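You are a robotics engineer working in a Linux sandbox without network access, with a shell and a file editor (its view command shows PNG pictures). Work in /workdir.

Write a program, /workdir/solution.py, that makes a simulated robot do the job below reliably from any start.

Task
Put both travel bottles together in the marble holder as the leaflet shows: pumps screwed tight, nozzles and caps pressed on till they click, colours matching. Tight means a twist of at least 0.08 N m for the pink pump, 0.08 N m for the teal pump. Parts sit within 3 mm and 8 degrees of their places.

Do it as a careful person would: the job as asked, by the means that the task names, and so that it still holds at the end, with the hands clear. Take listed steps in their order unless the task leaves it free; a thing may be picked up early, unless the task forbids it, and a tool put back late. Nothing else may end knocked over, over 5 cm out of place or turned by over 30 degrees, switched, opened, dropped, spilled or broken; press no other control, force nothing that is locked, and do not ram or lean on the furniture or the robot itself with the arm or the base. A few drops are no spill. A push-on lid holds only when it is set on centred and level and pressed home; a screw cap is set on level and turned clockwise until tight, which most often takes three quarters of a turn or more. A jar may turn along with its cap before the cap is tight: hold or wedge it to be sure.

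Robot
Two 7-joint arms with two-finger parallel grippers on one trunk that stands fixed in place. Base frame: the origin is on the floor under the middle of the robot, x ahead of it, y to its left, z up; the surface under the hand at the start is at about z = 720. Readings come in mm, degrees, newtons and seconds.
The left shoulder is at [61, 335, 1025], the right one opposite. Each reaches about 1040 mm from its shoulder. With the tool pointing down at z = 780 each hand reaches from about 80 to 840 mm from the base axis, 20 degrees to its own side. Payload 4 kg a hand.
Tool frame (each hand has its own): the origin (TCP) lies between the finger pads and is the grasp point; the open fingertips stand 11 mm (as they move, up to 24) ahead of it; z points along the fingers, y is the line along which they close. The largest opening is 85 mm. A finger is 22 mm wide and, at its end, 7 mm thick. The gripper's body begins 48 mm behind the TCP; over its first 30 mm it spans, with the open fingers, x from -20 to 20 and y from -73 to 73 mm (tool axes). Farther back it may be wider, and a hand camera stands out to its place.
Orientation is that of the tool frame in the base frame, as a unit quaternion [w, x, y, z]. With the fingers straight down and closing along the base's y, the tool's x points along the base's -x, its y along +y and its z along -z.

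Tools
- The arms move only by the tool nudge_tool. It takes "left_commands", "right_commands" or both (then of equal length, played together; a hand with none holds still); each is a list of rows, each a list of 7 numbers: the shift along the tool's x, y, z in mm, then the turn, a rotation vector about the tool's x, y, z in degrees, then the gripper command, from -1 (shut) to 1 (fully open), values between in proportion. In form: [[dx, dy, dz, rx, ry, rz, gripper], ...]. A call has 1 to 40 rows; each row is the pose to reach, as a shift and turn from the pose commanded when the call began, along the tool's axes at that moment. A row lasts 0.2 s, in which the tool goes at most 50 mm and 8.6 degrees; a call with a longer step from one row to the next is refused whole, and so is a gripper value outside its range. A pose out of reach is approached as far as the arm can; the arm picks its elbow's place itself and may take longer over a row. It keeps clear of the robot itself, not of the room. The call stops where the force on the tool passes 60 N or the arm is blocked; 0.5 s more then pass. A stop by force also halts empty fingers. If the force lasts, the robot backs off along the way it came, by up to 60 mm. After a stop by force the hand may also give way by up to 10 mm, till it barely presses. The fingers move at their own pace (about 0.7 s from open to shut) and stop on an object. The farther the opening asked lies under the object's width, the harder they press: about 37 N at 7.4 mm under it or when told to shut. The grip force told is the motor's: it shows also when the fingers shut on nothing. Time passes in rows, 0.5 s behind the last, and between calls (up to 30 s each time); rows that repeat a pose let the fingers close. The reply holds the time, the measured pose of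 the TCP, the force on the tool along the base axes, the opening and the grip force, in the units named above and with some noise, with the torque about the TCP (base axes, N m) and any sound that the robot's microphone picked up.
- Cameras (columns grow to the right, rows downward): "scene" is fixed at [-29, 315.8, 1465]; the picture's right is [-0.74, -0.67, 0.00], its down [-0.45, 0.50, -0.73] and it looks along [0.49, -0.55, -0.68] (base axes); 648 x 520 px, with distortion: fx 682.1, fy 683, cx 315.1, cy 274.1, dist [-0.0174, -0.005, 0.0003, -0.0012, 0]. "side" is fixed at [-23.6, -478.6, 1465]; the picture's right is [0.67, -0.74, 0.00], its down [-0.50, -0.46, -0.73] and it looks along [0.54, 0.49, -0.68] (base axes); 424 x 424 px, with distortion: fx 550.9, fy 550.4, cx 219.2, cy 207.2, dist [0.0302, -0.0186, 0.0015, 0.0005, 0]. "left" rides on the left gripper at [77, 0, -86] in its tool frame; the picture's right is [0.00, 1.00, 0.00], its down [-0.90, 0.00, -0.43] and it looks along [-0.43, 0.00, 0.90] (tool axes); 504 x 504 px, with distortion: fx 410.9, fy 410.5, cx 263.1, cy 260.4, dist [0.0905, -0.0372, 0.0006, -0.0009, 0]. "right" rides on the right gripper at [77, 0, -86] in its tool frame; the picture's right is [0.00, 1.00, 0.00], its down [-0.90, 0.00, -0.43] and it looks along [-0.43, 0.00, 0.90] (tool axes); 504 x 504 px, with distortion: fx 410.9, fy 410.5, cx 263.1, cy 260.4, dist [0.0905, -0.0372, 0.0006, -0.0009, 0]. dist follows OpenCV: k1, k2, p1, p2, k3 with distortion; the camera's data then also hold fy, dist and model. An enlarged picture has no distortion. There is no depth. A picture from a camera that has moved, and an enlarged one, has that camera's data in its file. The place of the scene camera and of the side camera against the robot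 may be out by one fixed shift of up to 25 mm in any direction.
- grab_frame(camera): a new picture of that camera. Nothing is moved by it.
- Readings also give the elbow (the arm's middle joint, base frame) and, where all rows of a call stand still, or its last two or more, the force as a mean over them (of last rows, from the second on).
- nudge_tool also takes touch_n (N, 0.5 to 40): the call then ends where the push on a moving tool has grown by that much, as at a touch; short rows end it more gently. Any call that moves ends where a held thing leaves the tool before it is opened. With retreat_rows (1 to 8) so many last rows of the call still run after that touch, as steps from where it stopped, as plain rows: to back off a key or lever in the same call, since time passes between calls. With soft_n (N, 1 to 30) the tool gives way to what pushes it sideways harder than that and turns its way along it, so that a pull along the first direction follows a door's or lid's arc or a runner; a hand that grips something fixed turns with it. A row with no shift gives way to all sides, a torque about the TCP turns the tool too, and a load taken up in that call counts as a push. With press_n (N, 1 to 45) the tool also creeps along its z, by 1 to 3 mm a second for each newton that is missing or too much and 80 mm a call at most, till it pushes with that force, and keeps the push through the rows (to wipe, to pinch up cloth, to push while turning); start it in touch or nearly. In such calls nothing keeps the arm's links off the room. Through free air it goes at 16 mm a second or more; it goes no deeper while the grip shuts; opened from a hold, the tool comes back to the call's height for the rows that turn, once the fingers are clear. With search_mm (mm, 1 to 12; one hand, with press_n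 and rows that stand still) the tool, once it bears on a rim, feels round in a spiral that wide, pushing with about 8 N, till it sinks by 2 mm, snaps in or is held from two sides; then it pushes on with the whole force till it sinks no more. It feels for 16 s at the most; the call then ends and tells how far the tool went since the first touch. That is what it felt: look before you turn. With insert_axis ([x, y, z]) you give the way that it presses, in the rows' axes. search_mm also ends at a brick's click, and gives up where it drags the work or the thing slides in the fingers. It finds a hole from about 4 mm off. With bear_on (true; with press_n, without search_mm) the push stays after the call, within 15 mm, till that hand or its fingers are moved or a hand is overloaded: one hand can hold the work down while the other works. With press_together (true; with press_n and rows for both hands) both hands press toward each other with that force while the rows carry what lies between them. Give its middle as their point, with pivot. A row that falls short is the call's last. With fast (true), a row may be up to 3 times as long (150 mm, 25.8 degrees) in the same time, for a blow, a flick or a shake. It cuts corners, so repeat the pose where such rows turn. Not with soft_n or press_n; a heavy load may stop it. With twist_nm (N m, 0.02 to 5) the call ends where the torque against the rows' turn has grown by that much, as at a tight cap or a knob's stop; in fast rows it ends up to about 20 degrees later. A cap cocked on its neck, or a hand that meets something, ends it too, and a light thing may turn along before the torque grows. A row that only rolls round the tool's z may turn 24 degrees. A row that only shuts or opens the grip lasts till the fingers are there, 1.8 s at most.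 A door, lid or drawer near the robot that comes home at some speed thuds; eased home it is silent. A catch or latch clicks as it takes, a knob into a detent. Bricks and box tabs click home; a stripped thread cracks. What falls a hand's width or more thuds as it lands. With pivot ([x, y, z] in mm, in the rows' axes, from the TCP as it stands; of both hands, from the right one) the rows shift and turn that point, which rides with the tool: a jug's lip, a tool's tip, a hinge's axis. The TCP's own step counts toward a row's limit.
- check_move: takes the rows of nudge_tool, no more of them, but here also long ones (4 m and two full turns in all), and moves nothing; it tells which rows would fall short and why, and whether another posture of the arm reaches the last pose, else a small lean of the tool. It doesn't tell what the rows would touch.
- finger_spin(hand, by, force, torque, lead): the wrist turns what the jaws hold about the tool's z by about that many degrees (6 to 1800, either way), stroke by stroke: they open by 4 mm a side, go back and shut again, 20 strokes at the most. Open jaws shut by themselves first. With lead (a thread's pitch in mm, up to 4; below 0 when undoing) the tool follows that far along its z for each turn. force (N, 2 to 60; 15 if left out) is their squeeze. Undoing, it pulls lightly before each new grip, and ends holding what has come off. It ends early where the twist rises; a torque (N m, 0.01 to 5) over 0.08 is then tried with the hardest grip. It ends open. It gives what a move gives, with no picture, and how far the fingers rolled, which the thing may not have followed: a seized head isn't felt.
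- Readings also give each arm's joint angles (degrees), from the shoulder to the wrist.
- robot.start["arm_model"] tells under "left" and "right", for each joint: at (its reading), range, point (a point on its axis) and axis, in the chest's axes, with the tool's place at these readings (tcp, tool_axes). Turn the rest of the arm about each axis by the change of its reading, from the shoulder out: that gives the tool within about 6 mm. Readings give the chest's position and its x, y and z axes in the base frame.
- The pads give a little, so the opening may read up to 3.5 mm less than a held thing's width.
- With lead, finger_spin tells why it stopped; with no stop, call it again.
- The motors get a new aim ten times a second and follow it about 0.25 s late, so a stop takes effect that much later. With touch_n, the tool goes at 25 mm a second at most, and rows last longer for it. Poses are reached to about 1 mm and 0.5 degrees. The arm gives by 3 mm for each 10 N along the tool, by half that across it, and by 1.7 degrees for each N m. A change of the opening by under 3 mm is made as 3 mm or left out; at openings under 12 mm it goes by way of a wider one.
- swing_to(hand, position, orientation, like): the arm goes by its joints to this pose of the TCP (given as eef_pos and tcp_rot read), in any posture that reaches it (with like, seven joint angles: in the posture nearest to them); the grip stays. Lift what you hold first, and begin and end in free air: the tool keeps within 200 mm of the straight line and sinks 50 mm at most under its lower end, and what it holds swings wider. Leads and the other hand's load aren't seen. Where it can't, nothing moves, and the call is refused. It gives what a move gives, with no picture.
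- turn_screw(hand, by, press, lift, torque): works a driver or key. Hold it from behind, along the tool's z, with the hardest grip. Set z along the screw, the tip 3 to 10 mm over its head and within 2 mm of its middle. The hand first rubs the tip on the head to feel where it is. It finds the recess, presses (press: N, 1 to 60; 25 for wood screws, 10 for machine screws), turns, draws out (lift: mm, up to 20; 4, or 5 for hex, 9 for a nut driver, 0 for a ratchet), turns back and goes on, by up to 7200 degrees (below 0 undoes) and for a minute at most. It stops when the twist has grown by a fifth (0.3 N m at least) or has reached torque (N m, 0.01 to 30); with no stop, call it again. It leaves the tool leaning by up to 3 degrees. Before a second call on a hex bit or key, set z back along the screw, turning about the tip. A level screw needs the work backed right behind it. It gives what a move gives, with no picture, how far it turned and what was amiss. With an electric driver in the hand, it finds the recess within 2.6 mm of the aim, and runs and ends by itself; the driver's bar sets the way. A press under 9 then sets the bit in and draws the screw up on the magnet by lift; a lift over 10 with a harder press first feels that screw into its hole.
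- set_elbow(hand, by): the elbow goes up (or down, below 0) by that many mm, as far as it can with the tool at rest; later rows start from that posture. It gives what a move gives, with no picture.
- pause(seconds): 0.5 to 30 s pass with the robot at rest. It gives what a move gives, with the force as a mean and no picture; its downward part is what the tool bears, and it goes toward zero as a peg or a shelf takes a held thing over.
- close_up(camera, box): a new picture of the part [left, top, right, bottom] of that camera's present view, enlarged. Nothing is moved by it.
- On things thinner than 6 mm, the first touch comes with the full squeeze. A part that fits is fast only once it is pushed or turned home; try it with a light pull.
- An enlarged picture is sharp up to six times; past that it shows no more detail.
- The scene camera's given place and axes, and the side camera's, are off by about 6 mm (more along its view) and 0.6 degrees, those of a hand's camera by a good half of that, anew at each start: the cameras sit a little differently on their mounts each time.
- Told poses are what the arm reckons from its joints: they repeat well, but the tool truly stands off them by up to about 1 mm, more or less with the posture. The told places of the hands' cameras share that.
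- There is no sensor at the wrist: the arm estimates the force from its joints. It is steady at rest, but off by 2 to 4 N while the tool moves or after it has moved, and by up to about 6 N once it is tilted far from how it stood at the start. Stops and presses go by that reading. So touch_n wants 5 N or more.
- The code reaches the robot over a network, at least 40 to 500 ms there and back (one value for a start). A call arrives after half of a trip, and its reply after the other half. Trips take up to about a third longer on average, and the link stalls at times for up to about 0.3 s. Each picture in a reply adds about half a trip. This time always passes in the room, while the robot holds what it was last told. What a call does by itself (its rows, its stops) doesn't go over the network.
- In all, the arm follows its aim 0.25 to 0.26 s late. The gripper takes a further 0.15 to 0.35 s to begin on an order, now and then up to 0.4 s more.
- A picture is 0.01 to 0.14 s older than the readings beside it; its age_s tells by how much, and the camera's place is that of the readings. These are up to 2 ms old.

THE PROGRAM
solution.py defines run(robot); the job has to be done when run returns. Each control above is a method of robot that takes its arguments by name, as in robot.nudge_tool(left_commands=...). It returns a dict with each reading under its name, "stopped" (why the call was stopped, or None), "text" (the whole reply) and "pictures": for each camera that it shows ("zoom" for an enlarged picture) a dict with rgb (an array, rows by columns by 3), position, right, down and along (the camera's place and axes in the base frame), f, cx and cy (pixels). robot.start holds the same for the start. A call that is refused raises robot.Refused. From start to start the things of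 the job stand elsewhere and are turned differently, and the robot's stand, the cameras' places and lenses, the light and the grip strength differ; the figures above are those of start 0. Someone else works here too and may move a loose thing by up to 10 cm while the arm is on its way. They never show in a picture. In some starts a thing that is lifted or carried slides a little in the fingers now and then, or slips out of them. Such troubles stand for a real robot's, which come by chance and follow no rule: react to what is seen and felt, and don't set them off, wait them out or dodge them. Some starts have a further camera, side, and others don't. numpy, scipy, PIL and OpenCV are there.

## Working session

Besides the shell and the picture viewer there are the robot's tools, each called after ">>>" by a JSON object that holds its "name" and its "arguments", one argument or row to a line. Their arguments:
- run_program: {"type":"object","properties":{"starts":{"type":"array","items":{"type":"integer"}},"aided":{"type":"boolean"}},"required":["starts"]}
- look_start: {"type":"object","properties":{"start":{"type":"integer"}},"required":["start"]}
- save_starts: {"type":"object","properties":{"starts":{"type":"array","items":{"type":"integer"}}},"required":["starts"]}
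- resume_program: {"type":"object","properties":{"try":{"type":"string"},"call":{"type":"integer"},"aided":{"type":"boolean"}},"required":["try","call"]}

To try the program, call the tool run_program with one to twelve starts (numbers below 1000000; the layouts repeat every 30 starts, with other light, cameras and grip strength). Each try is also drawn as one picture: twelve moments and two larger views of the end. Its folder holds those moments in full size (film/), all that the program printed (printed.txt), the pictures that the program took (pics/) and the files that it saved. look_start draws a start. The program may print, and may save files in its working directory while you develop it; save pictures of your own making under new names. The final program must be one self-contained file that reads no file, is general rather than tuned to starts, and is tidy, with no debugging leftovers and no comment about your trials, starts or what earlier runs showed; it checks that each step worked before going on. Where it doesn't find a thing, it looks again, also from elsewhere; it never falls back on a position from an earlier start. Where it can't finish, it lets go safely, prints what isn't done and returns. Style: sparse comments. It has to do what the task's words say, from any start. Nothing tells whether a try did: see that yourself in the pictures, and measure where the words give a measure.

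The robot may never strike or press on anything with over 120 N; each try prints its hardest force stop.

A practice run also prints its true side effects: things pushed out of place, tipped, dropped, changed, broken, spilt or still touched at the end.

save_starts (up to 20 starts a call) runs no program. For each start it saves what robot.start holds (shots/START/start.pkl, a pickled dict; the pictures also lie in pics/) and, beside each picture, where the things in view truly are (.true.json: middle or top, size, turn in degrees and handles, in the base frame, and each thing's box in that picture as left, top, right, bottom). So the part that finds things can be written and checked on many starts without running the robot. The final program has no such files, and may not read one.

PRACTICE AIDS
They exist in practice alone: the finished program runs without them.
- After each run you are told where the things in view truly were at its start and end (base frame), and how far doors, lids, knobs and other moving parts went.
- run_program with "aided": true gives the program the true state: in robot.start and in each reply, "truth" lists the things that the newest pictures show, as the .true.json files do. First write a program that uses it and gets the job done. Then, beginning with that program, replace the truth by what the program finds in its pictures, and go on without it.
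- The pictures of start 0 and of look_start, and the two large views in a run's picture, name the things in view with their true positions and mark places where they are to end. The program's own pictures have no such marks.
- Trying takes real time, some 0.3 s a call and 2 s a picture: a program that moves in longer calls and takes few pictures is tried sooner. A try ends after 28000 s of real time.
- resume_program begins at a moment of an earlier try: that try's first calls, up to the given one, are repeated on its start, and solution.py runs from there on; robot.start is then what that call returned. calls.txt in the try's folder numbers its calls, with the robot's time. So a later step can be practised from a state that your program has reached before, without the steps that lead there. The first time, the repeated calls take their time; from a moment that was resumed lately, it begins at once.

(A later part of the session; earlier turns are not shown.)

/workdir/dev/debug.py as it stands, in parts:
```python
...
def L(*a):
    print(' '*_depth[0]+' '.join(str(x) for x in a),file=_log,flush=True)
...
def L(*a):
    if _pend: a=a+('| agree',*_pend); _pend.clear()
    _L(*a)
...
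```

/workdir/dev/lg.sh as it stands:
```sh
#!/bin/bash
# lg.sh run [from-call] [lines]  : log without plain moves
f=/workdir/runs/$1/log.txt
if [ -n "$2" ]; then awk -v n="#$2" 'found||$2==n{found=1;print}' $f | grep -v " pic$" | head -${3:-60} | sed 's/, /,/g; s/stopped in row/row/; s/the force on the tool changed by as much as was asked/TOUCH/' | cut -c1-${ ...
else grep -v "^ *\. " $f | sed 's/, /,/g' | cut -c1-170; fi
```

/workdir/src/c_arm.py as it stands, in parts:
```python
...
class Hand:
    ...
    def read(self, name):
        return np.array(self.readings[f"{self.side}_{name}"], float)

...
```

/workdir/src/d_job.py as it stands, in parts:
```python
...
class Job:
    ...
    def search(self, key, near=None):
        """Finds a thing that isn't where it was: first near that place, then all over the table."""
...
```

```bash
cd /workdir; cat src/a_shapes.py src/b_vision.py
```

```text
"""Puts the two travel bottles together in the marble holder. Lengths in mm, angles in degrees."""
from collections import namedtuple
from functools import cached_property

import cv2
import numpy as np
from scipy.ndimage import gaussian_filter1d, map_coordinates
from scipy.optimize import least_squares
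from scipy.spatial import cKDTree
from scipy.spatial.transform import Rotation

TABLE = 720.0
UP = np.array([0.0, 0.0, 1.0])
COLOURS = ("pink", "teal")


class Trouble(Exception):
    """A step did not work; it may be tried again."""


def spin(vector):
    return Rotation.from_rotvec(vector, degrees=True).as_matrix()


def rotvec(R):
    return Rotation.from_matrix(R).as_rotvec(degrees=True)


def turned(yaw, tilt=0.0):
    """A tilt about y, then a turn about z."""
    a, b = np.radians([yaw, tilt])
    ca, sa, cb, sb = np.cos(a), np.sin(a), np.cos(b), np.sin(b)
    return np.array([[ca * cb, -sa, ca * sb], [sa * cb, ca, sa * sb], [-sb, 0, cb]])


def bearing(v):
    return np.degrees(np.arctan2(v[1], v[0]))


def wrap(angle, period=360):
    return (angle + period / 2) % period - period / 2


def norm(v):
    return np.linalg.norm(v, axis=-1)


def unit(v):
    return v / (norm(v)[..., None] + 1e-12)


# ---------------------------------------------------------------- shapes

def cylinder(r, low, high, bevel=0.0):
    a = np.linspace(0, 2 * np.pi, 48, endpoint=False)
    rings = [(r, low), (r, high - bevel)] + [(r - .3 * bevel, high - .3 * bevel), (r - bevel, high)] * (bevel > 0)
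    return np.vstack([np.c_[s * np.cos(a), s * np.sin(a), np.full(48, z)] for s, z in rings])


def block(a, b, low, high, corner=0.0):
    points = np.array([[i * (a - corner), j * (b - corner), z]
                       for i in (1, -1) for j in (1, -1) for z in (low + corner, high - corner)])
    if corner:
        around = unit(np.mgrid[-1:2, -1:2, -1:2].reshape(3, -1).T.astype(float))
        points = (points[:, None] + corner * around).reshape(-1, 3)
    return points


def skin(a, b, low, high, round_=False):
    """Points on the surface of a block or a cylinder, for collision checks."""
    axes = [np.linspace(lo, hi, int((hi - lo) / 4) + 2) for lo, hi in ((-a, a), (-b, b), (low, high))]
    P = np.stack(np.meshgrid(*axes), -1).reshape(-1, 3)
    P = P[(abs(P[:, 0]) == a) | (abs(P[:, 1]) == b) | (P[:, 2] == low) | (P[:, 2] == high)]
    if round_:
        P[:, :2] = unit(P[:, :2]) * abs(P[:, :2]).max(1)[:, None]
    return P


# solids: the coloured convex pieces; foot and radius: height of the origin standing and lying;
# standing and lying: the turns about the vertical that look different
Kind = namedtuple("Kind", "solids skin foot radius standing lying")
KINDS = {
    "bottle": Kind([block(17, 17, -29, 29, 3), cylinder(8.6, 29, 41, 1.5)],
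                   np.vstack([skin(17, 17, -29, 29), skin(9, 9, 29, 41, True)]),
                   29, 17, range(0, 90, 15), range(0, 360, 20)),
    "pump": Kind([cylinder(13.45, -8.35, 8.35)],
                 np.vstack([skin(13.5, 13.5, -8.4, 8.4, True), skin(10, 10, 8.4, 14.6, True),
                            skin(2.2, 2.2, -56.5, 22.5, True)]),
                 56.5, 13.45, (), range(0, 180, 10)),
    "nozzle": Kind([cylinder(7.9, -7.5, 7.5, 1)], skin(8, 8, -7.5, 7.5, True), 7.5, 7.9, (0,), range(0, 180, 15)),
    "cap": Kind([cylinder(13.45, -13.25, 13.25, 1.3)], skin(13.5, 13.5, -13.25, 13.25, True),
                13.25, 13.45, (0,), range(0, 180, 15)),
    "label": Kind([block(20, 4.5, 0, 0)], None, 27.2, 0, range(0, 180, 10), ()),
    "holder": Kind([], skin(72, 34, -27.2, 0), 27.2, 34, (), ()),
    "rest": Kind([block(50, 24, -29, 29, 1)], skin(50, 24, -29, 29), 29, 24, range(0, 180, 10), ()),
}
PARTS = ("bottle", "pump", "nozzle", "cap")
FERRULE = cylinder(10, 8.35, 14.6)
TUBE = np.outer(np.arange(24, 56, 3), -UP)
END_RINGS = {"cap": (3, 6, 8, 12), "nozzle": (.5, 1, 1.5, 5)}
POCKET = {"pink": np.array([-40.0, 0, 0]), "teal": np.array([40.0, 0, 0])}
LABEL = np.array([0.0, -26, 0])
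SEATED = {"bottle": TABLE + 37, "pump": TABLE + 74, "nozzle": TABLE + 96, "cap": TABLE + 96}
PUMP_LOOSE = TABLE + 82


class Thing:
    def __init__(self, colour, kind, R, p):
        self.colour, self.kind, self.shape = colour, kind, KINDS[kind]
        self.R, self.p = np.array(R, float), np.array(p, float)
        self.hidden_below = -np.inf

    def __str__(self):
        return f"{self.colour} {self.kind}"

    def at(self, R, p):
        return Thing(self.colour, self.kind, R, p)

    def place(self, points):
        return points @ self.R.T + self.p

    def solids(self):
        if self.kind == "holder":
            return [(c, self.place(KINDS["label"].solids[0] + POCKET[c] + LABEL)) for c in COLOURS]
        solids = [(self.colour, s) for s in self.shape.solids] + [("wood", FERRULE)] * (self.kind == "pump")
        return [(c, np.maximum(self.place(s), [-np.inf, -np.inf, self.hidden_below])) for c, s in solids]

    @property
    def lying(self):
        return abs(self.R[2, 2]) < .5

    @property
    def toppled(self):
        return self.kind != "pump" and self.lean > 45

    @property
    def yaw(self):
        return bearing(self.R[:, 2 if self.lying else 0])

    @property
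    def lean(self):
        return np.degrees(np.arccos(np.clip(self.R[2, 2], -1, 1)))


def poses_of(things):
    return [(t, t.R, t.p) for t in things]


def restore(poses):
    for thing, R, p in poses:
        thing.R, thing.p = R, p


# ---------------------------------------------------------------- vision

class Lens:
    """How a hand camera truly sits on its mount: shift and turn in its own axes."""

    def __init__(self):
        self.error = np.zeros(6)
        self.calibrated = False
        self.casts = []

    @property
    def white(self):
        return np.median(self.casts, 0) if self.casts else np.zeros(2)


class View:
    """One picture, freed of distortion and colour cast."""

    def __init__(self, picture, lens):
        self.lens, self.f = lens, picture["f"]
        self.centre = np.array([picture["cx"], picture["cy"]], float)
        self.K = np.array([[self.f, 0, picture["cx"]], [0, self.f, picture["cy"]], [0, 0, 1]])
        u, _, vt = np.linalg.svd(np.array([picture["right"], picture["down"], picture["along"]], float))
        self.told = u @ vt, np.array(picture["position"], float)
        rgb = np.asarray(picture["rgb"])
        self.size = np.array(rgb.shape[1::-1])
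        self.valid = np.ones(rgb.shape[:2], np.uint8)
        if "dist" in picture:
            K = self.K.copy()
            K[1, 1] = picture.get("fy", self.f)
            maps = cv2.initUndistortRectifyMap(K, np.array(picture["dist"], float), None, self.K,
                                               rgb.shape[1::-1], cv2.CV_32FC1)
            rgb = cv2.remap(rgb, *maps, cv2.INTER_LINEAR, borderMode=cv2.BORDER_REPLICATE)
            self.valid = cv2.remap(self.valid, *maps, cv2.INTER_NEAREST)
        self.valid = cv2.erode(self.valid, np.ones((5, 5)), borderValue=0)
        self.rgb = cv2.GaussianBlur(rgb, (0, 0), .7)
        self.outlines = {}

    def tint(self):
        x = self.rgb.astype(np.float32) + 10
        return np.log(x[..., ::2] / x[..., 1:2])

    def learn_white(self):
        tint = self.tint()
        grey = (abs(tint - self.lens.white).max(2) < .2) & (self.rgb[..., 1] > 40)
        if grey.mean() > .1:
            self.lens.casts.append(np.median(tint[grey], 0))

    @cached_property
    def masks(self):
        a, b = np.moveaxis(self.tint() - self.lens.white, 2, 0)
        return {"pink": (a + .65 * b > .25) & (b > .02), "teal": a < -.2, "wood": (b < -.22) & (a > .1)}

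    def pose(self):
        R, p = self.told
        return spin(self.lens.error[3:]) @ R, p + self.lens.error[:3] @ R

    def project(self, points, pose=None):
        R, p = pose or self.pose()
        q = (points - p) @ R.T
        return q[..., :2] / np.maximum(q[..., 2:], 1) * self.f + self.centre

    def scale(self, point):
        """Millimetres per pixel at a point."""
        R, p = self.pose()
        return max((point - p) @ R[2], 1) / self.f

    def shows(self, point, border=10):
        q = self.project(point)
        return (q > border).all() and (q < self.size - border).all()

    def channel(self, colour):
        r, g, b = np.moveaxis(self.rgb.astype(np.float32), 2, 0)
        r, b = r * np.exp(-self.lens.white[0]), b * np.exp(-self.lens.white[1])
        if colour == "white":
            return np.log(np.minimum(np.minimum(r, g), b) + 10)
        return {"pink": r - g + .65 * (b - g), "teal": g - r, "wood": r - b}[colour]

    @cached_property
    def whiteness(self):
        return self.channel("white")

    def blobs(self, colour):
        mask = cv2.morphologyEx(self.masks[colour].astype(np.uint8), cv2.MORPH_CLOSE, np.ones((3, 3)))
        mask = cv2.morphologyEx(mask, cv2.MORPH_OPEN, np.ones((2, 2)), anchor=(0, 0))
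        contours = cv2.findContours(np.roll(mask, (1, 1), (0, 1)), cv2.RETR_EXTERNAL, cv2.CHAIN_APPROX_NONE)[0]
        return [c[:, 0] for c in contours if cv2.contourArea(c) > 40]

    def outline(self, colour):
        """Points on the edges of that colour's patches, to a fraction of a pixel."""
        if colour not in self.outlines:
            level, found = self.channel(colour), [np.zeros((0, 2))]
            steps = np.arange(-4, 4.01, .25)
            for blob in self.blobs(colour):
                p = gaussian_filter1d(blob.astype(float), 2, axis=0, mode="wrap")
                n = unit(np.roll(p, -1, 0) - np.roll(p, 1, 0))[:, ::-1] * [-1, 1]
                profile = sample(level, p[:, None] + steps[:, None] * n[:, None])
                fall = np.maximum(profile[:, :-4] - profile[:, 4:], 0)
                fall = np.maximum(fall - .6 * fall.max(1, keepdims=True), 0)
                edge = p + n * (fall @ steps[2:-2] / (fall.sum(1) + 1e-9))[:, None]
                found.append(edge[self.valid[blob[:, 1], blob[:, 0]] > 0])
            self.outlines[colour] = np.vstack(found)
        return self.outlines[colour]

    def tube(self, pump, reach):
        """Where a thin white line runs within reach of a pump's tube, and its contrast."""
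        q = self.project(pump.place(TUBE))
        across = unit(q[-1] - q[0])[::-1] * [-1, 1] / self.scale(pump.place(TUBE[5]))
        steps = np.arange(-reach - 4, reach + 4.01, .25)
        profile = gaussian_filter1d(sample(self.whiteness, q[:, None] + steps[:, None] * across), 3, axis=1)
        ridge = profile[:, 16:-16] - np.maximum(profile[:, :-32], profile[:, 32:])
        crest = np.maximum(ridge - .5 * ridge.max(1, keepdims=True), 0)
        return q + (crest @ steps[16:-16] / (crest.sum(1) + 1e-9))[:, None] * across, ridge.max(1)

    def tube_end(self, pump):
        """How much longer than expected a pump's tube looks in front of its bottle; None if it doesn't show."""
        steps = np.arange(-16, 16.01, .25)
        across = unit(np.cross(pump.R[:, 2], pump.p - self.pose()[1]))
        line = pump.place(np.outer(pump.shape.foot + steps, -UP))
        redness = self.tint()[..., 0] * (1 if pump.colour == "pink" else -1)
        profile = sum(sample(redness, self.project(line + across * side)) for side in (-.8, 0, .8)) / 3
        rise = np.convolve(profile, np.sign(np.arange(16, -17, -1)) / 16, "valid")
        return steps[16 + rise.argmax()] if rise.max() > .15 else None

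    def reversed(self, part):
        """Whether a cap or nozzle shows its open end where the closed one should be, or the other way round."""
        facing = unit(self.pose()[1] - part.p) @ part.R[:, 2]
        end, level = np.sign(facing) * part.shape.foot, np.log(self.rgb.sum(2, dtype=float) + 30)
        *inner, rim = [sample(level, self.project(part.place(cylinder(r, end, end)))) for r in END_RINGS[part.kind]]
        hollow = np.percentile(abs(np.array(inner) - np.median(rim)), 75) > .2
        return abs(facing) > .35 and hollow == (facing > 0)

    @cached_property
    def sightings(self):
        """For each colour and kind: how well each blob matches each resting pose, and where that would be."""
        R, p = pose = self.pose()
        found = {}
        for colour in self.masks:
            for blob in self.blobs(colour):
                if not self.valid[blob[:, 1], blob[:, 0]].all():
                    continue
                hull = cv2.convexHull(blob.astype(np.float32))
                area, middle = area_and_middle(hull)
                ray = np.r_[(middle - self.centre) / self.f, 1] @ R
                if ray[2] > -.3:
                    continue
                for kind in ("rest",) if colour == "wood" else PARTS + ("label",):
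                    rows = []
                    for _, z, points in RESTING[kind]:
                        spot = p + ray * (z - p[2]) / ray[2]
                        model = cv2.convexHull(self.project(points + spot, pose).astype(np.float32))
                        size, centre = area_and_middle(model)
                        if not rows and not .3 < area / size < 3:
                            break
                        moved = (model + (middle - centre)).astype(np.float32)
                        both = cv2.intersectConvexConvex(hull, moved)[0]
                        through = np.r_[(2 * middle - centre - self.centre) / self.f, 1] @ R
                        rows.append([both / (area + size - both), *(p + through * (z - p[2]) / through[2])])
                    if rows and max(r[0] for r in rows) > .65:
                        found.setdefault((colour, kind), []).append(rows)
        return {key: np.array(rows) for key, rows in found.items()}


def resting_poses(shape):
    poses = [(turned(yaw), TABLE + shape.foot) for yaw in shape.standing]
    poses += [(turned(yaw, 90), TABLE + shape.radius) for yaw in shape.lying]
    return [(R, z, np.vstack(shape.solids) @ R.T) for R, z in poses]


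RESTING = {kind: resting_poses(shape) for kind, shape in KINDS.items()}


def sample(image, q):
    return map_coordinates(image, [q[..., 1], q[..., 0]], order=1, mode="nearest")


def area_and_middle(polygon):
    m = cv2.moments(polygon)
    area = max(m["m00"], 1e-6)
    return area, np.array([m["m10"], m["m01"]]) / area


def candidates(views, colour, kind, tolerance):
    """Poses on the table that at least two views agree on, as (score, thing), best first."""
    seen = [(v, v.sightings[colour, kind]) for v in views if (colour, kind) in v.sightings]
    if len(seen) < 2:
        return []
    found = []
    for k, (R, _, _) in enumerate(RESTING[kind]):
        seeds = np.vstack([rows[:, k] for _, rows in seen])
        for seed in seeds[seeds[:, 0] > .7]:
            votes = []
            for view, rows in seen:
                match = rows[:, k, 0] - .1 * (norm(rows[:, k, 1:] - seed[1:]) / tolerance) ** 2
                if match.max() > .65:
                    votes.append((match.max() - .65, rows[match.argmax(), k, 1:], view))
            if len(votes) > 1:
                weights = np.array([v[0] for v in votes]) ** 2
                p = np.average([v[1] for v in votes], 0, weights)
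                found.append((weights.sum(), Thing(colour, kind, R, p), [v[2] for v in votes]))
    kept = []
    for score, thing, voters in sorted(found, key=lambda f: -f[0]):
        if any(norm(thing.p - other.p) < 20 for _, other in kept):
            continue
        if kind == "pump":
            ways = thing, thing.at(turned(180) @ thing.R, thing.p)
            contrast = [np.mean([np.median(v.tube(way, 5)[1]) for v in voters]) for way in ways]
            if max(contrast) < .12:
                continue
            score, thing = 1.5 * score, ways[np.argmax(contrast)]
        kept.append((score, thing))
    return kept


def find(views, tolerance, allowed):
    """The best match for each thing of the job, by (colour, kind); no two share a place."""
    keys = [(c, k) for c in COLOURS for k in PARTS] + [("wood", "rest")]
    rivals = [c for key in keys for c in candidates(views, *key, tolerance) if allowed(c[1].p)]
    labels = [[c for c in candidates(views, colour, "label", tolerance) if allowed(c[1].p)] for colour in COLOURS]
    found, best = {}, 0
    for a, pink in labels[0]:
        for b, teal in labels[1]:
            yaw = bearing(teal.p - pink.p)
            if (abs(norm(teal.p - pink.p) - 80) < 4 + tolerance / 2 and a + b > best
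                    and all(abs(wrap(t.yaw - yaw, 180)) < 16 for t in (pink, teal))):
                best, R = a + b, turned(yaw)
                found["marble", "holder"] = Thing("marble", "holder", R, (pink.p + teal.p) / 2 - R @ LABEL)
    taken = []
    for score, thing in sorted(rivals, key=lambda r: -r[0]):
        if score < .04 or any(t.colour == thing.colour and norm((t.p - thing.p)[:2]) < 16 for t in taken):
            continue
        taken.append(thing)
        found.setdefault((thing.colour, thing.kind), thing)
    return found


def outside(corners, q):
    """Signed distance of image points from the convex hull of the corners."""
    hull = corners[cv2.convexHull(corners.astype(np.float32), returnPoints=False)[:, 0]]
    n = unit(np.roll(hull, -1, 0) - hull)[:, ::-1] * [1, -1]
    return (q @ n.T - (hull * n).sum(1)).max(1)


def fit(views, things, spreads, change, gates=(5, 2.5, 1.2, .7)):
    """Fits outlines of things to the views. change(x) sets their poses from deviations with these spreads."""
    spreads = np.array(spreads, float)
    x = np.zeros(len(spreads))

    def distances(view, pose, group, colour, q):
        return np.min([outside(view.project(s, pose), q) for t in group for c, s in t.solids() if c == colour], 0)

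    def residuals(x):
        change(x * spreads)
        poses = {view: view.pose() for view in views}
        parts = [x]
        for view, group, colour, q, scale, weight in edges:
            if colour == "white":
                a, b = view.project(group[0].place(TUBE[[0, -1]]), poses[view])
                d = (q - a) @ (unit(b - a)[::-1] * [-1, 1])
            else:
                d = distances(view, poses[view], group, colour, q)
            d = d * scale / (gate / 3)
            parts.append(np.sign(d) * np.sqrt(np.log1p(d * d)) * weight)
        return np.concatenate(parts)

    groups = []
    for thing in things:
        stack = next((g for g in groups if norm((g[0].p - thing.p)[:2]) < 8 and g[0].colour == thing.colour), None)
        stack.append(thing) if stack else groups.append([thing])
    for gate in gates:
        change(x * spreads)
        edges = []
        for view in views:
            for group in groups:
                if not view.shows(group[0].p, -100):
                    continue
                scale = view.scale(group[0].p)
                for colour in {c for t in group for c, _ in t.solids()}:
                    q = view.outline(colour)
                    q = q[abs(distances(view, view.pose(), group, colour, q)) * scale < gate]
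                    if len(q) > 15:
                        edges.append((view, group, colour, q[::len(q) // 70 + 1], scale, .7))
                if group[0].kind == "pump" and len(group) == 1:
                    q, contrast = view.tube(group[0], max(gate, 1.5) + 1)
                    if (contrast > .1).sum() > 4:
                        edges.append((view, group, "white", q[contrast > .1], scale, 1.0))
        x = least_squares(residuals, x, max_nfev=6, jac=lambda x: slopes(residuals, x)).x
    change(x * spreads)
    return x * spreads


def slopes(function, x):
    here = function(x)
    return np.array([(function(x + step) - here) / 1e-3 for step in np.eye(len(x)) * 1e-3]).T


def agreement(views, thing, others=(), within=.8):
    """The share of a thing's outline that the best view shows where it should be."""
    best = 0.0
    for view in views:
        if not view.shows(thing.p, -50):
            continue
        scale, hits = view.scale(thing.p), []
        solids = [(c, view.project(s)) for t in (thing, *others) for c, s in t.solids()]
        for i, (colour, corners) in enumerate(solids[:len(thing.solids())]):
            hull = cv2.convexHull(corners.astype(np.float32))[:, 0]
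            hull = np.vstack([hull, hull[:1]])
            along = np.r_[0, np.cumsum(norm(np.diff(hull, axis=0)))]
            at = np.arange(0, along[-1], 1 / scale)
            q = np.c_[np.interp(at, along, hull[:, 0]), np.interp(at, along, hull[:, 1])]
            for _, cover in solids[:i] + solids[i + 1:]:
                q = q[outside(cover, q) > 0]
            edge = view.outline(colour)
            hits.append(cKDTree(edge).query(q)[0] < within / scale + .5 if len(edge) else np.zeros(len(q)))
        best = max(best, np.concatenate(hits).mean() if sum(map(len, hits)) else 0.0)
    return best


def settle(views, things, lens=None, gates=(5, 2.5, 1.2, .7)):
    """Refines things that rest on the table; with a lens, its mounting too."""
    first = [(t.R, t.p) for t in things]

    def change(x):
        for thing, (R, p), (dx, dy, turn) in zip(things, first, x.reshape(-1, 3)):
            thing.R, thing.p = turned(turn) @ R, p + [dx, dy, 0]
        if lens:
            lens.error = x[-6:].copy()

    fit(views, things, [10, 10, 15] * len(things) + [3, 3, 3, .5, .5, .5] * bool(lens), change, gates)


def stereo(a, b):
    """Points on edges above the table, from two views side by side."""
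    if (b.pose()[1] - a.pose()[1]) @ a.pose()[0][0] < 0:
        a, b = b, a
    (R, p), (_, q) = a.pose(), b.pose()
    right = unit(q - p)
    down = unit(np.cross(R[2], right))
    common = np.array([right, down, np.cross(right, down)])
    span = int(a.f * norm(q - p) / 150 / 16 + 1) * 16
    images = [cv2.warpPerspective(v.rgb, a.K @ common @ v.pose()[0].T @ np.linalg.inv(v.K), tuple(map(int, a.size)),
                                  borderMode=cv2.BORDER_REPLICATE) for v in (a, b)]
    matcher = cv2.StereoSGBM_create(0, span, 5, 600, 2400, 1, 31, 15, 60, 1, cv2.STEREO_SGBM_MODE_HH)
    shift = matcher.compute(*[cv2.copyMakeBorder(i, 0, 0, span, 0, cv2.BORDER_REPLICATE) for i in images])
    shift = shift[:, span:] / 16
    texture = abs(cv2.Sobel(np.log(images[0].astype(np.float32) + 15), -1, 1, 0)).max(2) / 8
    v, u = np.nonzero((shift > 8) & (texture > .02) & (np.arange(a.size[0]) - shift > 8))
    depth = a.f * norm(q - p) / shift[v, u]
    points = p + (np.c_[(np.c_[u, v] - a.centre) / a.f, np.ones(len(u))] * depth[:, None]) @ common
    points = points[points[:, 2] > TABLE + 16]
    cells, count = np.unique(np.round(points / 3), axis=0, return_counts=True)
    return cells[count > 1] * 3


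class Clutter:
    """Whatever else stands on the table: loose points, and leaning boards as planes."""

    def __init__(self, pairs):
        clouds = [c for c in (stereo(a, b) for a, b in pairs) if len(c)]
        points = np.vstack(clouds + [np.zeros((0, 3))])
        support = sum((cKDTree(c / [1, 1, 1.5]).query(points / [1, 1, 1.5])[0] < 6 for c in clouds), 0)
        self.boards = []
        tall = points[points[:, 2] > TABLE + 80]
        random = np.random.default_rng(0)
        while len(tall) > 300 and len(self.boards) < 3:
            a, b, c = tall[random.integers(len(tall), size=(3, 400))]
            normals = unit(np.cross(b - a, c - a))
            normals *= np.sign(normals[:, 2:])
            near = abs(tall @ normals.T - (a * normals).sum(1)) < 3
            on = near[:, (near.sum(0) * (abs(normals[:, 2] - .6) < .25)).argmax()]
            if on.sum() < 200:
                break
            middle = tall[on].mean(0)
            n = np.linalg.svd(tall[on] - middle, full_matrices=False)[2][2]
            n *= np.sign(n[2])
            along = unit(np.cross(UP, n))
            ends = np.percentile((tall[on] - middle) @ along, [1, 99]) + [-50, 50]
            if abs(n[2] - .6) < .25:
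                self.boards.append((middle, n, along, ends))
            tall = tall[abs((tall - middle) @ n) > 7]
        self.points = points[(support > 1) & (points[:, 2] < TABLE + 80) & self.in_front(points)]

    def in_front(self, points):
        free = np.ones(np.shape(points)[:-1], bool)
        for middle, n, along, (lo, hi) in self.boards:
            s = (points - middle) @ along
            free &= ((points - middle) @ n > 9) | (s < lo) | (s > hi)
        return free

    def forget(self, things):
        """Drops the points that belong to things whose places are tracked."""
        known = cKDTree(np.vstack([t.place(t.shape.skin)[:, :2] for t in things]))
        points = self.points[known.query(self.points[:, :2])[0] > 12]
        self.points = points[cKDTree(points).query_ball_point(points, 12, return_length=True) > 14]

    def surface(self):
        parts = [self.points - [0, 0, drop] for drop in range(0, 80, 6)]
        for middle, n, along, (lo, hi) in self.boards:
            rise = np.cross(n, along) / np.cross(n, along)[2]
            s, z = np.meshgrid(np.arange(lo, hi, 10), np.arange(TABLE, TABLE + 275, 8) - middle[2])
            parts.append(middle + s.reshape(-1, 1) * along + z.reshape(-1, 1) * rise)
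        points = np.vstack(parts)
        return np.unique(np.round(points[points[:, 2] >= TABLE] / 3), axis=0) * 3
```

```bash
cd /workdir; grep -n "mount" runs/021_start0/log.txt | tail -5; dev/lg.sh 021_start0 | tail -125 | head -75
```

```text
365:mount [teal,nozzle]
411:mount [pink,cap]
459:mount [teal,cap]
527:mount [teal,cap]
594:mount [teal,cap]
  recheck left <teal nozzle [384.3,-34.2,727.5] y3 l0.0> False
   -> True <teal nozzle [383.9,-34.0,727.5] y2 l0.0> | agree tnoz:.98
  recheck left <teal nozzle [383.9,-34.0,727.5] y2 l0.0> True
   -> True <teal nozzle [383.9,-33.5,727.5] y1 l0.0> | agree tnoz:1.00
  -> True Grip([-0.3,-0.0,19.9],0.0)
 set_on left
  check_grip left V
   ->  Grip([-0.3,0.1,20.2],-0.0) | agree tnoz:.94
  check_holder [V] teal
   -> True <marble holder [591.9,23.1,747.2] y60 l0.0>[<teal bottle [611.0,56.5,757.0] y59 l0.0>] | agree mhol:.63 pbot:.04 tbot:.60 mhol:.63 pbot:.04 tbot:.60 mhol:.23 p
 push_home left
  -> True 
 confirm left <teal nozzle [611.4,56.7,816.6] y30 l0.0>
  inspect left <teal nozzle [611.4,56.7,816.6] y30 l0.0>
   check_holder [V,V] teal
    -> True <marble holder [592.0,23.3,747.2] y60 l0.0>[<teal bottle [611.1,56.8,757.0] y58 l0.0>] | agree mhol:.53 pbot:.32 tbot:.75 mhol:.53 pbot:.32 tbot:.75 mhol:.30 
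   -> 0.10 <teal nozzle [611.2,56.8,817.1] y29 l0.7> | agree tnoz:1.00 tnoz:.69
  -> 0.10 
mount [pink,cap]
 pick <pink cap [490.3,146.7,733.2] y0 l0.0> G(120,right,P([490.3,146.7,752.1],150,0),41) 
  recheck right <pink cap [490.3,146.7,733.2] y0 l0.0> False
   -> True <pink cap [492.3,147.7,733.2] y1 l0.0> | agree pcap:1.00
  recheck right <pink cap [492.3,147.7,733.2] y1 l0.0> True
   -> True <pink cap [492.0,147.6,733.2] y-0 l0.0> | agree pcap:1.00
  -> True Grip([-0.4,-0.0,18.6],0.0)
 set_on right
  check_grip right V
   ->  Grip([-0.4,0.1,15.6],0.0) | agree pcap:.81
  check_holder [V] pink
   -> True <marble holder [592.7,23.9,747.2] y60 l0.0>[<pink bottle [571.8,-12.1,757.0] y60 l0.0>] | agree mhol:.81 pbot:.82 tbot:.71 mhol:.81 pbot:.82 tbot:.71 mhol:.34 
 push_home right
  -> True 
 confirm right <pink cap [572.1,-11.5,815.6] y150 l0.0>
  inspect right <pink cap [572.1,-11.5,815.6] y150 l0.0>
   check_holder [V,V] pink
    -> True <marble holder [592.2,24.1,747.2] y60 l0.0>[<pink bottle [571.5,-11.9,757.0] y59 l0.0>] | agree mhol:.59 pbot:.86 tbot:.47 mhol:.59 pbot:.86 tbot:.47 mhol:.27
   -> 0.19 <pink cap [571.6,-12.1,816.2] y149 l0.1> | agree pcap:1.00 pcap:1.00
  -> 0.19 
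mount [teal,cap]
 pick <teal cap [383.0,-200.3,733.2] y4 l0.0> G(120,left,P([383.0,-200.3,752.1],214,0),41) 
  recheck left <teal cap [383.0,-200.3,733.2] y4 l0.0> False
   -> True <teal cap [383.0,-200.6,733.2] y4 l0.0> | agree tcap:.98
  recheck left <teal cap [383.0,-200.6,733.2] y4 l0.0> True
   -> True <teal cap [383.2,-200.5,733.2] y5 l0.0> | agree tcap:1.00
  -> True Grip([0.3,0.0,19.3],0.0)
 set_on left
  check_grip left V
   ->  Grip([0.3,0.2,18.2],-0.0) | agree tcap:.52
  check_holder [V] teal
   -> True <marble holder [590.8,21.2,747.2] y60 l0.0>[<teal bottle [609.9,54.4,757.0] y58 l0.0>] | agree mhol:.80 pbot:.60 tbot:.70 mhol:.98 pbot:.66 tbot:.76 mhol:.35 p
  check_grip left V
   ->  Grip([0.3,0.2,18.6],-0.0) | agree tcap:.50
  check_holder [V] teal
   -> True <marble holder [591.0,21.5,747.2] y60 l0.0>[<teal bottle [610.1,54.5,757.0] y59 l0.0>] | agree mhol:1.00 pbot:.67 tbot:.79 mhol:1.00 pbot:.66 tbot:.79 mhol:.33
  check_grip left V
   ->  Grip([0.3,0.3,18.9],-0.0) | agree tcap:.50
  check_holder [V] teal
   -> True <marble holder [590.8,21.7,747.2] y60 l0.0>[<teal bottle [609.9,54.6,757.0] y59 l0.0>] | agree mhol:1.00 pbot:.72 tbot:.77 mhol:1.00 pbot:.72 tbot:.77 mhol:.29
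  check_grip left V
   ->  Grip([0.3,0.0,18.7],-0.0) | agree tcap:.50
  check_holder [V] teal
   -> True <marble holder [590.9,21.6,747.2] y60 l0.0>[<teal bottle [610.0,54.4,757.0] y59 l0.0>] | agree mhol:1.00 pbot:.71 tbot:.78 mhol:1.00 pbot:.71 tbot:.78 mhol:.32
  !! the teal cap would not go into its place
recover
 put_down left False
mount [teal,cap]
 pick <teal cap [500.6,64.8,733.2] y-150 l0.0> G(122,left,P([500.6,64.8,752.1],-150,0),41) 
  recheck left <teal cap [500.6,64.8,733.2] y-150 l0.0> False
   -> True <teal cap [500.3,64.2,733.2] y-153 l0.0> | agree tcap:.99
  recheck left <teal cap [500.3,64.2,733.2] y-153 l0.0> True
   -> True <teal cap [500.3,64.2,733.2] y-154 l0.0> | agree tcap:1.00
  -> True Grip([-0.3,-0.0,19.1],0.0)
 set_on left
  check_grip left V
   ->  Grip([-0.3,-0.5,18.5],0.0) | agree tcap:.64
```

```bash
cd /workdir; ls runs/021_start0 | head -20; dev/lg.sh 021_start0 | tail -50 | cut -c1-150; grep -n "touch_n': 7" runs/021_start0/log.txt | tail -14 | cut -c1-170
```

```text
calls.txt
film
film.png
log.txt
pics
printed.txt
rec.pkl
solution.py
  check_holder [V] teal
   -> True <marble holder [590.9,21.7,747.2] y60 l0.0>[<teal bottle [609.9,54.5,757.0] y59 l0.0>] | agree mhol:1.00 pbot:.71 tbot:.79 mhol:1.00 pbot:.
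  check_grip left V
   ->  Grip([-0.3,-0.8,18.6],0.0) | agree tcap:.58
  check_holder [V] teal
   -> True <marble holder [590.9,21.7,747.2] y60 l0.0>[<teal bottle [610.0,54.4,757.0] y59 l0.0>] | agree mhol:1.00 pbot:.69 tbot:.77 mhol:1.00 pbot:.
  check_grip left V
   ->  Grip([-0.3,-0.6,19.0],0.0) | agree tcap:.55
  check_holder [V] teal
   -> True <marble holder [591.0,21.5,747.2] y60 l0.0>[<teal bottle [610.0,54.2,757.0] y59 l0.0>] | agree mhol:1.00 pbot:.67 tbot:.77 mhol:1.00 pbot:.
  check_grip left V
   ->  Grip([-0.3,-1.1,18.9],0.0) | agree tcap:.60
  check_holder [V] teal
   -> True <marble holder [591.2,21.9,747.2] y60 l0.0>[<teal bottle [610.2,54.6,757.0] y59 l0.0>] | agree mhol:1.00 pbot:.72 tbot:.76 mhol:1.00 pbot:.
  !! the teal cap would not go into its place
recover
 put_down left False
mount [teal,cap]
 pick <teal cap [500.2,65.1,733.2] y-150 l0.0> G(122,left,P([500.2,65.1,752.1],-150,0),41) 
  recheck left <teal cap [500.2,65.1,733.2] y-150 l0.0> False
   -> True <teal cap [501.0,63.6,733.2] y-150 l0.0> | agree tcap:.97
  recheck left <teal cap [501.0,63.6,733.2] y-150 l0.0> True
   -> True <teal cap [500.9,63.5,733.2] y-150 l0.0> | agree tcap:1.00
  -> True Grip([-0.7,0.0,18.5],0.0)
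 set_on left
  check_grip left V
   ->  Grip([-0.7,0.1,18.8],0.0) | agree tcap:.49
  check_holder [V] teal
   -> True <marble holder [591.1,21.9,747.2] y60 l0.0>[<teal bottle [610.3,54.5,757.0] y59 l0.0>] | agree mhol:1.00 pbot:.67 tbot:.77 mhol:1.00 pbot:.
  check_grip left V
   ->  Grip([-0.7,0.1,18.6],0.0) | agree tcap:.50
  check_holder [V] teal
   -> True <marble holder [590.9,21.7,747.2] y60 l0.0>[<teal bottle [610.0,54.2,757.0] y60 l0.0>] | agree mhol:1.00 pbot:.67 tbot:.79 mhol:1.00 pbot:.
  check_grip left V
   ->  Grip([-0.7,0.2,19.2],0.0) | agree tcap:.49
  check_holder [V] teal
   -> True <marble holder [591.3,21.9,747.2] y60 l0.0>[<teal bottle [610.4,54.3,757.0] y60 l0.0>] | agree mhol:1.00 pbot:.68 tbot:.78 mhol:1.00 pbot:.
  check_grip left V
   ->  Grip([-0.7,0.4,19.0],0.0) | agree tcap:.49
  check_holder [V] teal
   -> True <marble holder [591.2,21.9,747.2] y60 l0.0>[<teal bottle [610.3,54.3,757.0] y60 l0.0>] | agree mhol:1.00 pbot:.69 tbot:.79 mhol:1.00 pbot:.
 push_home left
  -> True 
 confirm left <teal cap [611.7,55.2,815.8] y-150 l0.2>
  inspect left <teal cap [611.7,55.2,815.8] y-150 l0.2>
   check_holder [V,V] teal
    -> True <marble holder [592.6,22.9,747.2] y60 l0.0>[<teal bottle [611.6,55.4,757.0] y58 l0.0>] | agree mhol:.75 pbot:.50 tbot:.65 mhol:.75 pbot:.5
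   -> 0.48 <teal cap [611.4,55.9,816.5] y-152 l1.1> | agree tcap:1.00 tcap:1.00
  -> 0.48 
end 1400s
391:  . #251  l {'touch_n': 7} 599.7 [611.1, 55.9, 843.0] F [-0.9, -0.4, 8.4] Mz 0.15 w 15.9 J [13, 56, -31, 62, 27, 68, 108] 
439:  . #279  r {'touch_n': 7} 653.1 [572.3, -11.7, 832.4] F [-1.0, -0.5, 1.1] Mz 0.13 w 26.5 J [21, 53, -22, 67, 20, 64, -74] 
486:  . #306  l {'touch_n': 7} 704.9 [610.3, 54.9, 841.3] F [-0.4, 0.7, 2.7] Mz 0.08 w 26.7 J [15, 54, -26, 63, 22, 67, -70] {'stopped': 'stopped in row 10 (left hand): t
496:  . #312  l {'touch_n': 7} 713.8 [609.9, 54.4, 841.1] F [0.1, -0.8, 1.6] Mz 0.18 w 26.7 J [15, 54, -25, 63, 22, 67, -70] {'stopped': 'stopped in row 10 (left hand): t
506:  . #318  l {'touch_n': 7} 722.9 [609.0, 54.7, 841.3] F [-0.4, 0.7, 1.4] Mz 0.15 w 26.7 J [16, 54, -24, 63, 21, 66, -69] {'stopped': 'stopped in row 10 (left hand): t
516:  . #324  l {'touch_n': 7} 731.5 [611.2, 54.4, 841.3] F [-1.2, 1.2, 4.0] Mz 0.18 w 26.7 J [17, 54, -22, 63, 20, 66, -68] {'stopped': 'stopped in row 10 (left hand): t
553:  . #346  l {'touch_n': 7} 770.8 [610.8, 53.8, 841.3] F [0.0, 1.0, 2.9] Mz 0.18 w 26.7 J [17, 54, -21, 62, 19, 67, -68] {'stopped': 'stopped in row 10 (left hand): th
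563:  . #352  l {'touch_n': 7} 778.8 [611.3, 53.9, 855.6] F [-0.1, -0.3, 2.8] Mz 0.01 w 26.7 J [18, 53, -20, 62, 17, 68, -67] {'stopped': 'stopped in row 6 (left hand): t
573:  . #358  l {'touch_n': 7} 786.4 [610.2, 53.0, 856.4] F [-1.2, 1.6, 2.5] Mz -0.05 w 26.7 J [18, 53, -19, 62, 16, 68, -66] {'stopped': 'stopped in row 6 (left hand): t
583:  . #364  l {'touch_n': 7} 794.2 [612.5, 54.2, 855.8] F [-1.2, 0.4, 3.5] Mz 0.05 w 26.7 J [19, 53, -18, 61, 16, 68, -66] {'stopped': 'stopped in row 6 (left hand): th
620:  . #386  l {'touch_n': 7} 832.9 [611.1, 55.0, 840.0] F [-0.9, 0.3, 0.6] Mz 0.12 w 26.5 J [19, 53, -16, 63, 14, 66, -65] {'stopped': 'stopped in row 10 (left hand): t
630:  . #392  l {'touch_n': 7} 841.9 [611.2, 55.0, 840.1] F [-0.6, 0.4, 2.7] Mz 0.05 w 26.5 J [20, 53, -15, 63, 13, 65, -64] {'stopped': 'stopped in row 10 (left hand): t
640:  . #398  l {'touch_n': 7} 849.8 [610.2, 53.7, 855.4] F [0.4, 0.7, 3.4] Mz 0.07 w 26.5 J [20, 52, -14, 62, 12, 67, -64] {'stopped': 'stopped in row 5 (left hand): the
650:  . #404  l {'touch_n': 7} 858.3 [612.4, 55.9, 836.0] F [-1.3, 0.9, 3.7] Mz 0.1 w 26.5 J [20, 53, -13, 63, 12, 65, -63] 
```

```bash
cd /workdir; n=$(grep -n "mount \[pink,nozzle\]" runs/021_start15/log.txt | cut -d: -f1); sed -n "$((n+18)),$((n+100))p" runs/021_start15/log.txt | grep -v " pic$" | sed 's/, /,/g; s/stopped in row/row/; s/the force on the tool changed by as much as was asked/TOUCH/; s/J \[[^]]*\]//' | cut -c1-175
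```

```text
   -> [[wood,rest],[teal,nozzle],[pink,nozzle],[pink,cap]] 
  ->  [1.9,-1.6,-11.9][0.16 0.1  0.32] | agree pnoz:1.00 pnoz:.81 pnoz:.76 pnoz:.89 pnoz:1.00 pnoz:1.00 tnoz:1.00 tnoz:1.00 tnoz:1.00 tnoz:.87 tnoz:.33 tnoz:.96
 pick <pink nozzle [626.1,-115.7,727.5] y2 l0.0> G(130,right,P([626.1,-115.7,747.3],332,0),30) 
  . #255  r  633.8 [622.0,-113.4,865.3] F [-0.2,1.9,-0.7] Mz 0.19 w 85.2  
  recheck right <pink nozzle [626.1,-115.7,727.5] y2 l0.0> False
   -> True <pink nozzle [626.1,-115.8,727.5] y-1 l0.0> | agree pnoz:1.00
  . #257  r  635.4 [625.6,-115.6,865.5] F [-0.6,0.5,0.0] Mz 0.09 w 85.2  
  . #258  r  637.2 [625.6,-115.6,865.6] F [-0.6,0.4,0.0] Mz 0.07 w 29.6  
  . #259  r {'touch_n': 8} 643.0 [625.6,-115.2,782.0] F [0.3,1.1,1.1] Mz 0.2 w 29.6  
  recheck right <pink nozzle [626.1,-115.8,727.5] y-1 l0.0> True
   -> True <pink nozzle [626.2,-116.1,727.5] y-1 l0.0> | agree pnoz:1.00
  . #261  r  644.2 [626.5,-115.7,780.2] F [-1.1,1.5,0.6] Mz 0.26 w 29.6  
  . #262  r {'touch_n': 8} 647.0 [625.4,-116.2,746.7] F [-0.4,1.2,0.0] Mz 0.44 w 29.6  
  . #263  r  648.7 [625.8,-116.1,747.0] F [-0.7,0.8,-0.5] Mz 0.33 w 16.0  
  -> True Grip([-0.3,0.0,19.5],0.0)
 set_on right
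  . #264  r  651.1 [626.2,-115.4,858.9] F [0.3,1.0,-3.0] Mz -0.05 w 16.0  
  . #265  r  653.3 [558.4,-19.8,866.7] F [-0.2,0.4,-0.8] Mz 0.15 w 16.0  
  check_grip right V
   ->  Grip([-0.3,0.1,20.3],0.0) | agree pnoz:.84
  check_holder [V] pink
   -> True <marble holder [519.3,-34.0,747.2] y-97 l0.0>[<pink bottle [523.6,5.6,757.0] y81 l0.0>] | agree mhol:.97 pbot:.82 tbot:.65 mhol:.95 pbot:.82 tbot:.65 mhol:.29 pbot:
  . #267  r  655.6 [523.1,6.0,859.3] F [1.7,0.7,-0.5] Mz 0.03 w 16.0  
  . #268  r  656.8 [523.2,6.0,851.1] F [-0.5,1.8,1.2] Mz 0.3 w 16.0  
  . #269  r {'touch_n': 7} 658.2 [523.2,5.7,843.2] F [-0.6,0.2,4.9] Mz 0.26 w 16.0  
 . #270  r  659.3 [523.1,5.7,843.2] F [-0.6,0.4,4.8] Mz 0.25 w 16.0  
 push_home right
  . #271  r {'press_n': 22} 660.9 [523.8,6.5,839.2] F [-0.9,-1.2,18.0] Mz 0.34 w 16.0  
  . #272  r {'press_n': 33} 663.2 [524.6,7.0,832.2] F [-3.7,-1.8,33.3] Mz 0.15 w 15.6  
  . #273  r {'press_n': 45} 664.9 [524.7,7.0,832.1] F [-5.5,-2.8,45.1] Mz 0.15 w 15.6  
  . #274  r {'press_n': 4} 666.5 [523.9,6.2,832.4] F [1.8,2.5,4.5] Mz 0.17 w 15.6  
  -> False 
 . #275  r  668.4 [523.8,6.2,832.4] F [1.0,1.5,-0.7] Mz 0.17 w 25.6  
 . #276  r  670.1 [523.4,6.1,855.2] F [-0.1,1.8,-2.7] Mz -0.14 w 25.6  
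 . #277  r  671.1 [523.9,5.3,865.6] F [-0.6,2.0,-1.6] Mz -0.1 w 25.6  
 confirm right <pink nozzle [524.3,6.1,812.1] y-37 l0.3>
  inspect right <pink nozzle [524.3,6.1,812.1] y-37 l0.3>
   . #278  r  673.1 [523.9,5.4,865.5] F [-0.8,2.3,-1.4] Mz -0.1 w 85.2  
   . #279  r  675.0 [465.0,-4.5,865.7] F [0.5,1.4,-0.1] Mz 0.1 w 85.2  
   . #281  r  676.6 [478.1,44.5,864.9] F [0.4,1.3,-0.2] Mz 0.13 w 85.2  
   check_holder [V,V] pink
    -> True <marble holder [519.2,-33.3,747.2] y-97 l0.0>[<pink bottle [524.1,6.3,757.0] y83 l0.0>] | agree mhol:.72 pbot:.99 tbot:.23 mhol:.72 pbot:.99 tbot:.23 mhol:.28 pbot
   -> 0.30 <pink nozzle [524.4,6.3,820.6] y-35 l0.7> | agree pnoz:1.00 pnoz:1.00
  -> 0.30 
 press_from_above right <pink nozzle [524.4,6.3,820.6] y-35 l0.7>
  . #283  r  679.1 [524.2,6.5,879.8] F [-0.1,0.1,-1.4] Mz 0.17 w 85.2  
  . #284  r  681.2 [524.1,6.5,880.5] F [0.9,0.9,-1.3] Mz 0.09 w 0.0  
  . #285  r {'touch_n': 6} 684.2 [524.6,6.7,852.0] F [-1.0,0.8,0.5] Mz 0.17 w 0.0  {'stopped': 'row 10 (right hand): TOUCH; the commanded pose now '}
  push_home right
   . #286  r {'press_n': 22} 685.8 [525.2,7.6,851.3] F [-3.4,-0.6,20.8] Mz 0.16 w 0.0  
   . #287  r {'press_n': 33} 687.5 [525.6,9.7,850.2] F [-2.8,-1.2,32.7] Mz 0.12 w 0.0  
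   . #288  r {'press_n': 45} 689.1 [525.4,9.8,849.9] F [-3.6,-1.8,44.4] Mz 0.14 w 0.0  
   . #289  r {'press_n': 4} 690.7 [524.7,7.2,850.5] F [0.1,2.3,3.7] Mz 0.06 w 0.0  
   -> False 
  . #290  r  691.9 [524.6,6.6,862.5] F [0.1,0.5,-1.5] Mz 0.01 w 0.0  
  -> False 
 confirm right <pink nozzle [524.4,6.3,820.6] y-35 l0.7>
  inspect right <pink nozzle [524.4,6.3,820.6] y-35 l0.7>
   . #291  r  693.7 [524.6,6.5,862.2] F [0.0,0.6,-1.6] Mz 0.02 w 85.2  
   . #292  r  695.2 [464.7,-4.0,865.0] F [1.3,1.0,-0.5] Mz 0.16 w 85.2  
   . #294  r  696.8 [478.3,45.4,865.3] F [-0.3,1.1,-0.3] Mz 0.04 w 85.2  
   check_holder [V,V] pink
    -> True <marble holder [519.2,-33.2,747.2] y-97 l0.0>[<pink bottle [524.1,6.4,757.0] y83 l0.0>] | agree mhol:.68 pbot:.90 tbot:.28 mhol:.68 pbot:.90 tbot:.28 mhol:.28 pbot
   -> 0.61 <pink nozzle [524.2,7.0,819.8] y-35 l4.7> | agree pnoz:1.00 pnoz:1.00
  -> 0.61 
 press_from_above right <pink nozzle [524.2,7.0,819.8] y-35 l4.7>
  . #296  r  699.4 [524.7,6.5,880.7] F [0.5,2.3,-1.0] Mz -0.06 w 85.2  
  . #297  r  701.4 [524.6,6.6,880.8] F [0.3,2.1,-1.0] Mz -0.06 w 0.0  
  . #298  r {'touch_n': 6} 704.2 [524.5,7.0,850.7] F [-0.7,0.7,2.8] Mz 0.31 w 0.0  
  push_home right
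   . #299  r {'press_n': 22} 705.8 [524.8,6.9,849.8] F [-1.9,-1.1,21.7] Mz 0.29 w 0.0  
   . #300  r {'press_n': 33} 707.4 [524.7,6.8,846.7] F [-4.0,-3.7,32.0] Mz 0.27 w 0.0  {'heard': 'snap'}
   . #301  r {'press_n': 4} 709.0 [524.7,7.1,847.6] F [-1.3,1.4,4.2] Mz 0.16 w 0.0  
   -> True 
  . #302  r  710.3 [524.0,6.4,863.0] F [0.1,1.6,-1.5] Mz -0.11 w 0.0  
  -> True 
```

```bash
cd /workdir; cat > dev/t8.py <<'E'
import glob,re
for d in sorted(glob.glob('runs/01[5-9]*')+glob.glob('runs/02*')):
    try: L=open(d+'/log.txt').read().split('\n')
    except: continue
    cur=''
    for j,l in enumerate(L):
        s=l.strip()
        if s.startswith('mount'): cur=s[6:]
        if s.startswith('push_home'):
            P=lambda l:[float(x) for x in re.search(r'\[([-\d., ]+)\] F',l)[1].split(',')]
            try: a=P(L[j-1])
            except: continue
            out=[]
            for l2 in L[j+1:j+6]:
                if 'press_n' not in l2: break
                b=P(l2); out.append(f"{re.search(r'press_n.: (.+?)[,}]',l2)[1]}:({b[0]-a[0]:.1f},{b[1]-a[1]:.1f},{b[2]-a[2]:.1f}){'*' if 'heard' in l2 else ''}")
            print(d[5:],cur[1]+cur[6:9],'A' if 'w 0.0' in L[j-1] else ' ',' '.join(out))
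E
python dev/t8.py | grep noz
```

```text
017_start11 pnoz   22:(0.9,0.8,-2.2) 33:(1.5,1.3,-7.8)*
017_start11 pnoz A 22:(1.2,-1.4,-0.4) 33:(1.4,-1.9,-0.5) 45:(1.2,-2.0,-0.9)
018_start10 pnoz   22:(-0.2,0.3,-2.6) 33:(-0.2,0.2,-7.4)*
018_start10 tnoz   22:(1.1,-0.8,-4.0) 33:(2.0,-0.9,-10.9) 45:(2.2,-0.7,-11.2)
018_start10 tnoz A 22:(-0.5,2.7,-1.0) 33:(-1.0,4.0,-2.9) 45:(0.0,4.2,-3.2)
018_start10 tnoz A 22:(1.1,0.1,-1.2) 33:(1.0,-0.6,-3.4)*
018_start11 pnoz   22:(0.6,-0.2,-3.1) 33:(0.9,-0.4,-7.9)*
018_start11 tnoz   22:(0.9,-0.5,-3.2) 33:(1.6,-0.7,-10.4)*
018_start3 pnoz   22:(1.2,0.7,-2.6) 33:(1.6,0.7,-9.5)*
018_start6 pnoz   22:(0.9,-0.4,-2.6) 33:(1.3,-0.2,-10.8) 45:(2.1,-0.3,-11.5)
018_start6 pnoz A 22:(0.2,-1.9,-1.2) 33:(0.5,-2.2,-1.6) 45:(0.7,-2.3,-1.7)
018_start6 pnoz A 22:(0.6,0.0,-0.8) 33:(0.8,0.6,-2.8)*
018_start6 tnoz   22:(0.7,0.8,-6.6)*
021_start0 pnoz   22:(0.2,-0.8,-2.7) 33:(0.4,-0.8,-7.7)* 4:(0.6,-0.6,-7.4)
021_start0 tnoz   22:(0.2,0.3,-6.1)* 4:(0.2,0.4,-6.0)
021_start15 pnoz   22:(0.7,0.8,-4.0) 33:(1.5,1.3,-11.0) 45:(1.6,1.3,-11.1) 4:(0.8,0.5,-10.8)
021_start15 pnoz A 22:(0.6,0.9,-0.7) 33:(1.0,3.0,-1.8) 45:(0.8,3.1,-2.1) 4:(0.1,0.5,-1.5)
021_start15 pnoz A 22:(0.3,-0.1,-0.9) 33:(0.2,-0.2,-4.0)* 4:(0.2,0.1,-3.1)
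021_start15 tnoz   22:(0.4,0.2,-2.5) 33:(0.3,0.1,-9.3)* 4:(0.2,0.0,-9.0)
021_start20 pnoz   22:(-0.6,1.4,-4.4) 33:(-0.5,2.0,-11.6) 45:(-0.4,2.0,-11.8) 4:(-0.2,2.1,-11.8)
021_start20 pnoz A 22:(0.7,-1.0,-1.2) 33:(1.4,-1.3,-1.8) 45:(0.3,-1.2,-5.4)* 4:(0.3,-0.8,-4.9)
021_start20 tnoz   22:(0.0,-0.2,-6.8)* 4:(-0.1,-0.4,-6.7)
021_start3 pnoz   22:(0.6,0.2,-2.7) 33:(0.8,0.2,-8.9)* 4:(0.7,0.2,-8.6)
021_start3 tnoz   22:(0.3,0.1,-6.7)* 4:(0.0,-0.1,-6.5)
021_start4 pnoz   22:(-0.7,0.1,-6.5)* 4:(-0.6,0.2,-6.4)
021_start4 tnoz   22:(0.3,0.0,-2.2) 33:(0.3,0.1,-7.8)* 4:(0.0,0.0,-7.7)
021_start7 pnoz   22:(0.0,0.4,-3.3) 33:(0.5,0.5,-8.4)* 4:(0.3,0.0,-8.1)
021_start7 tnoz   22:(0.3,-0.3,-2.9) 33:(0.8,0.2,-7.7)* 4:(0.1,-0.3,-7.2)
```

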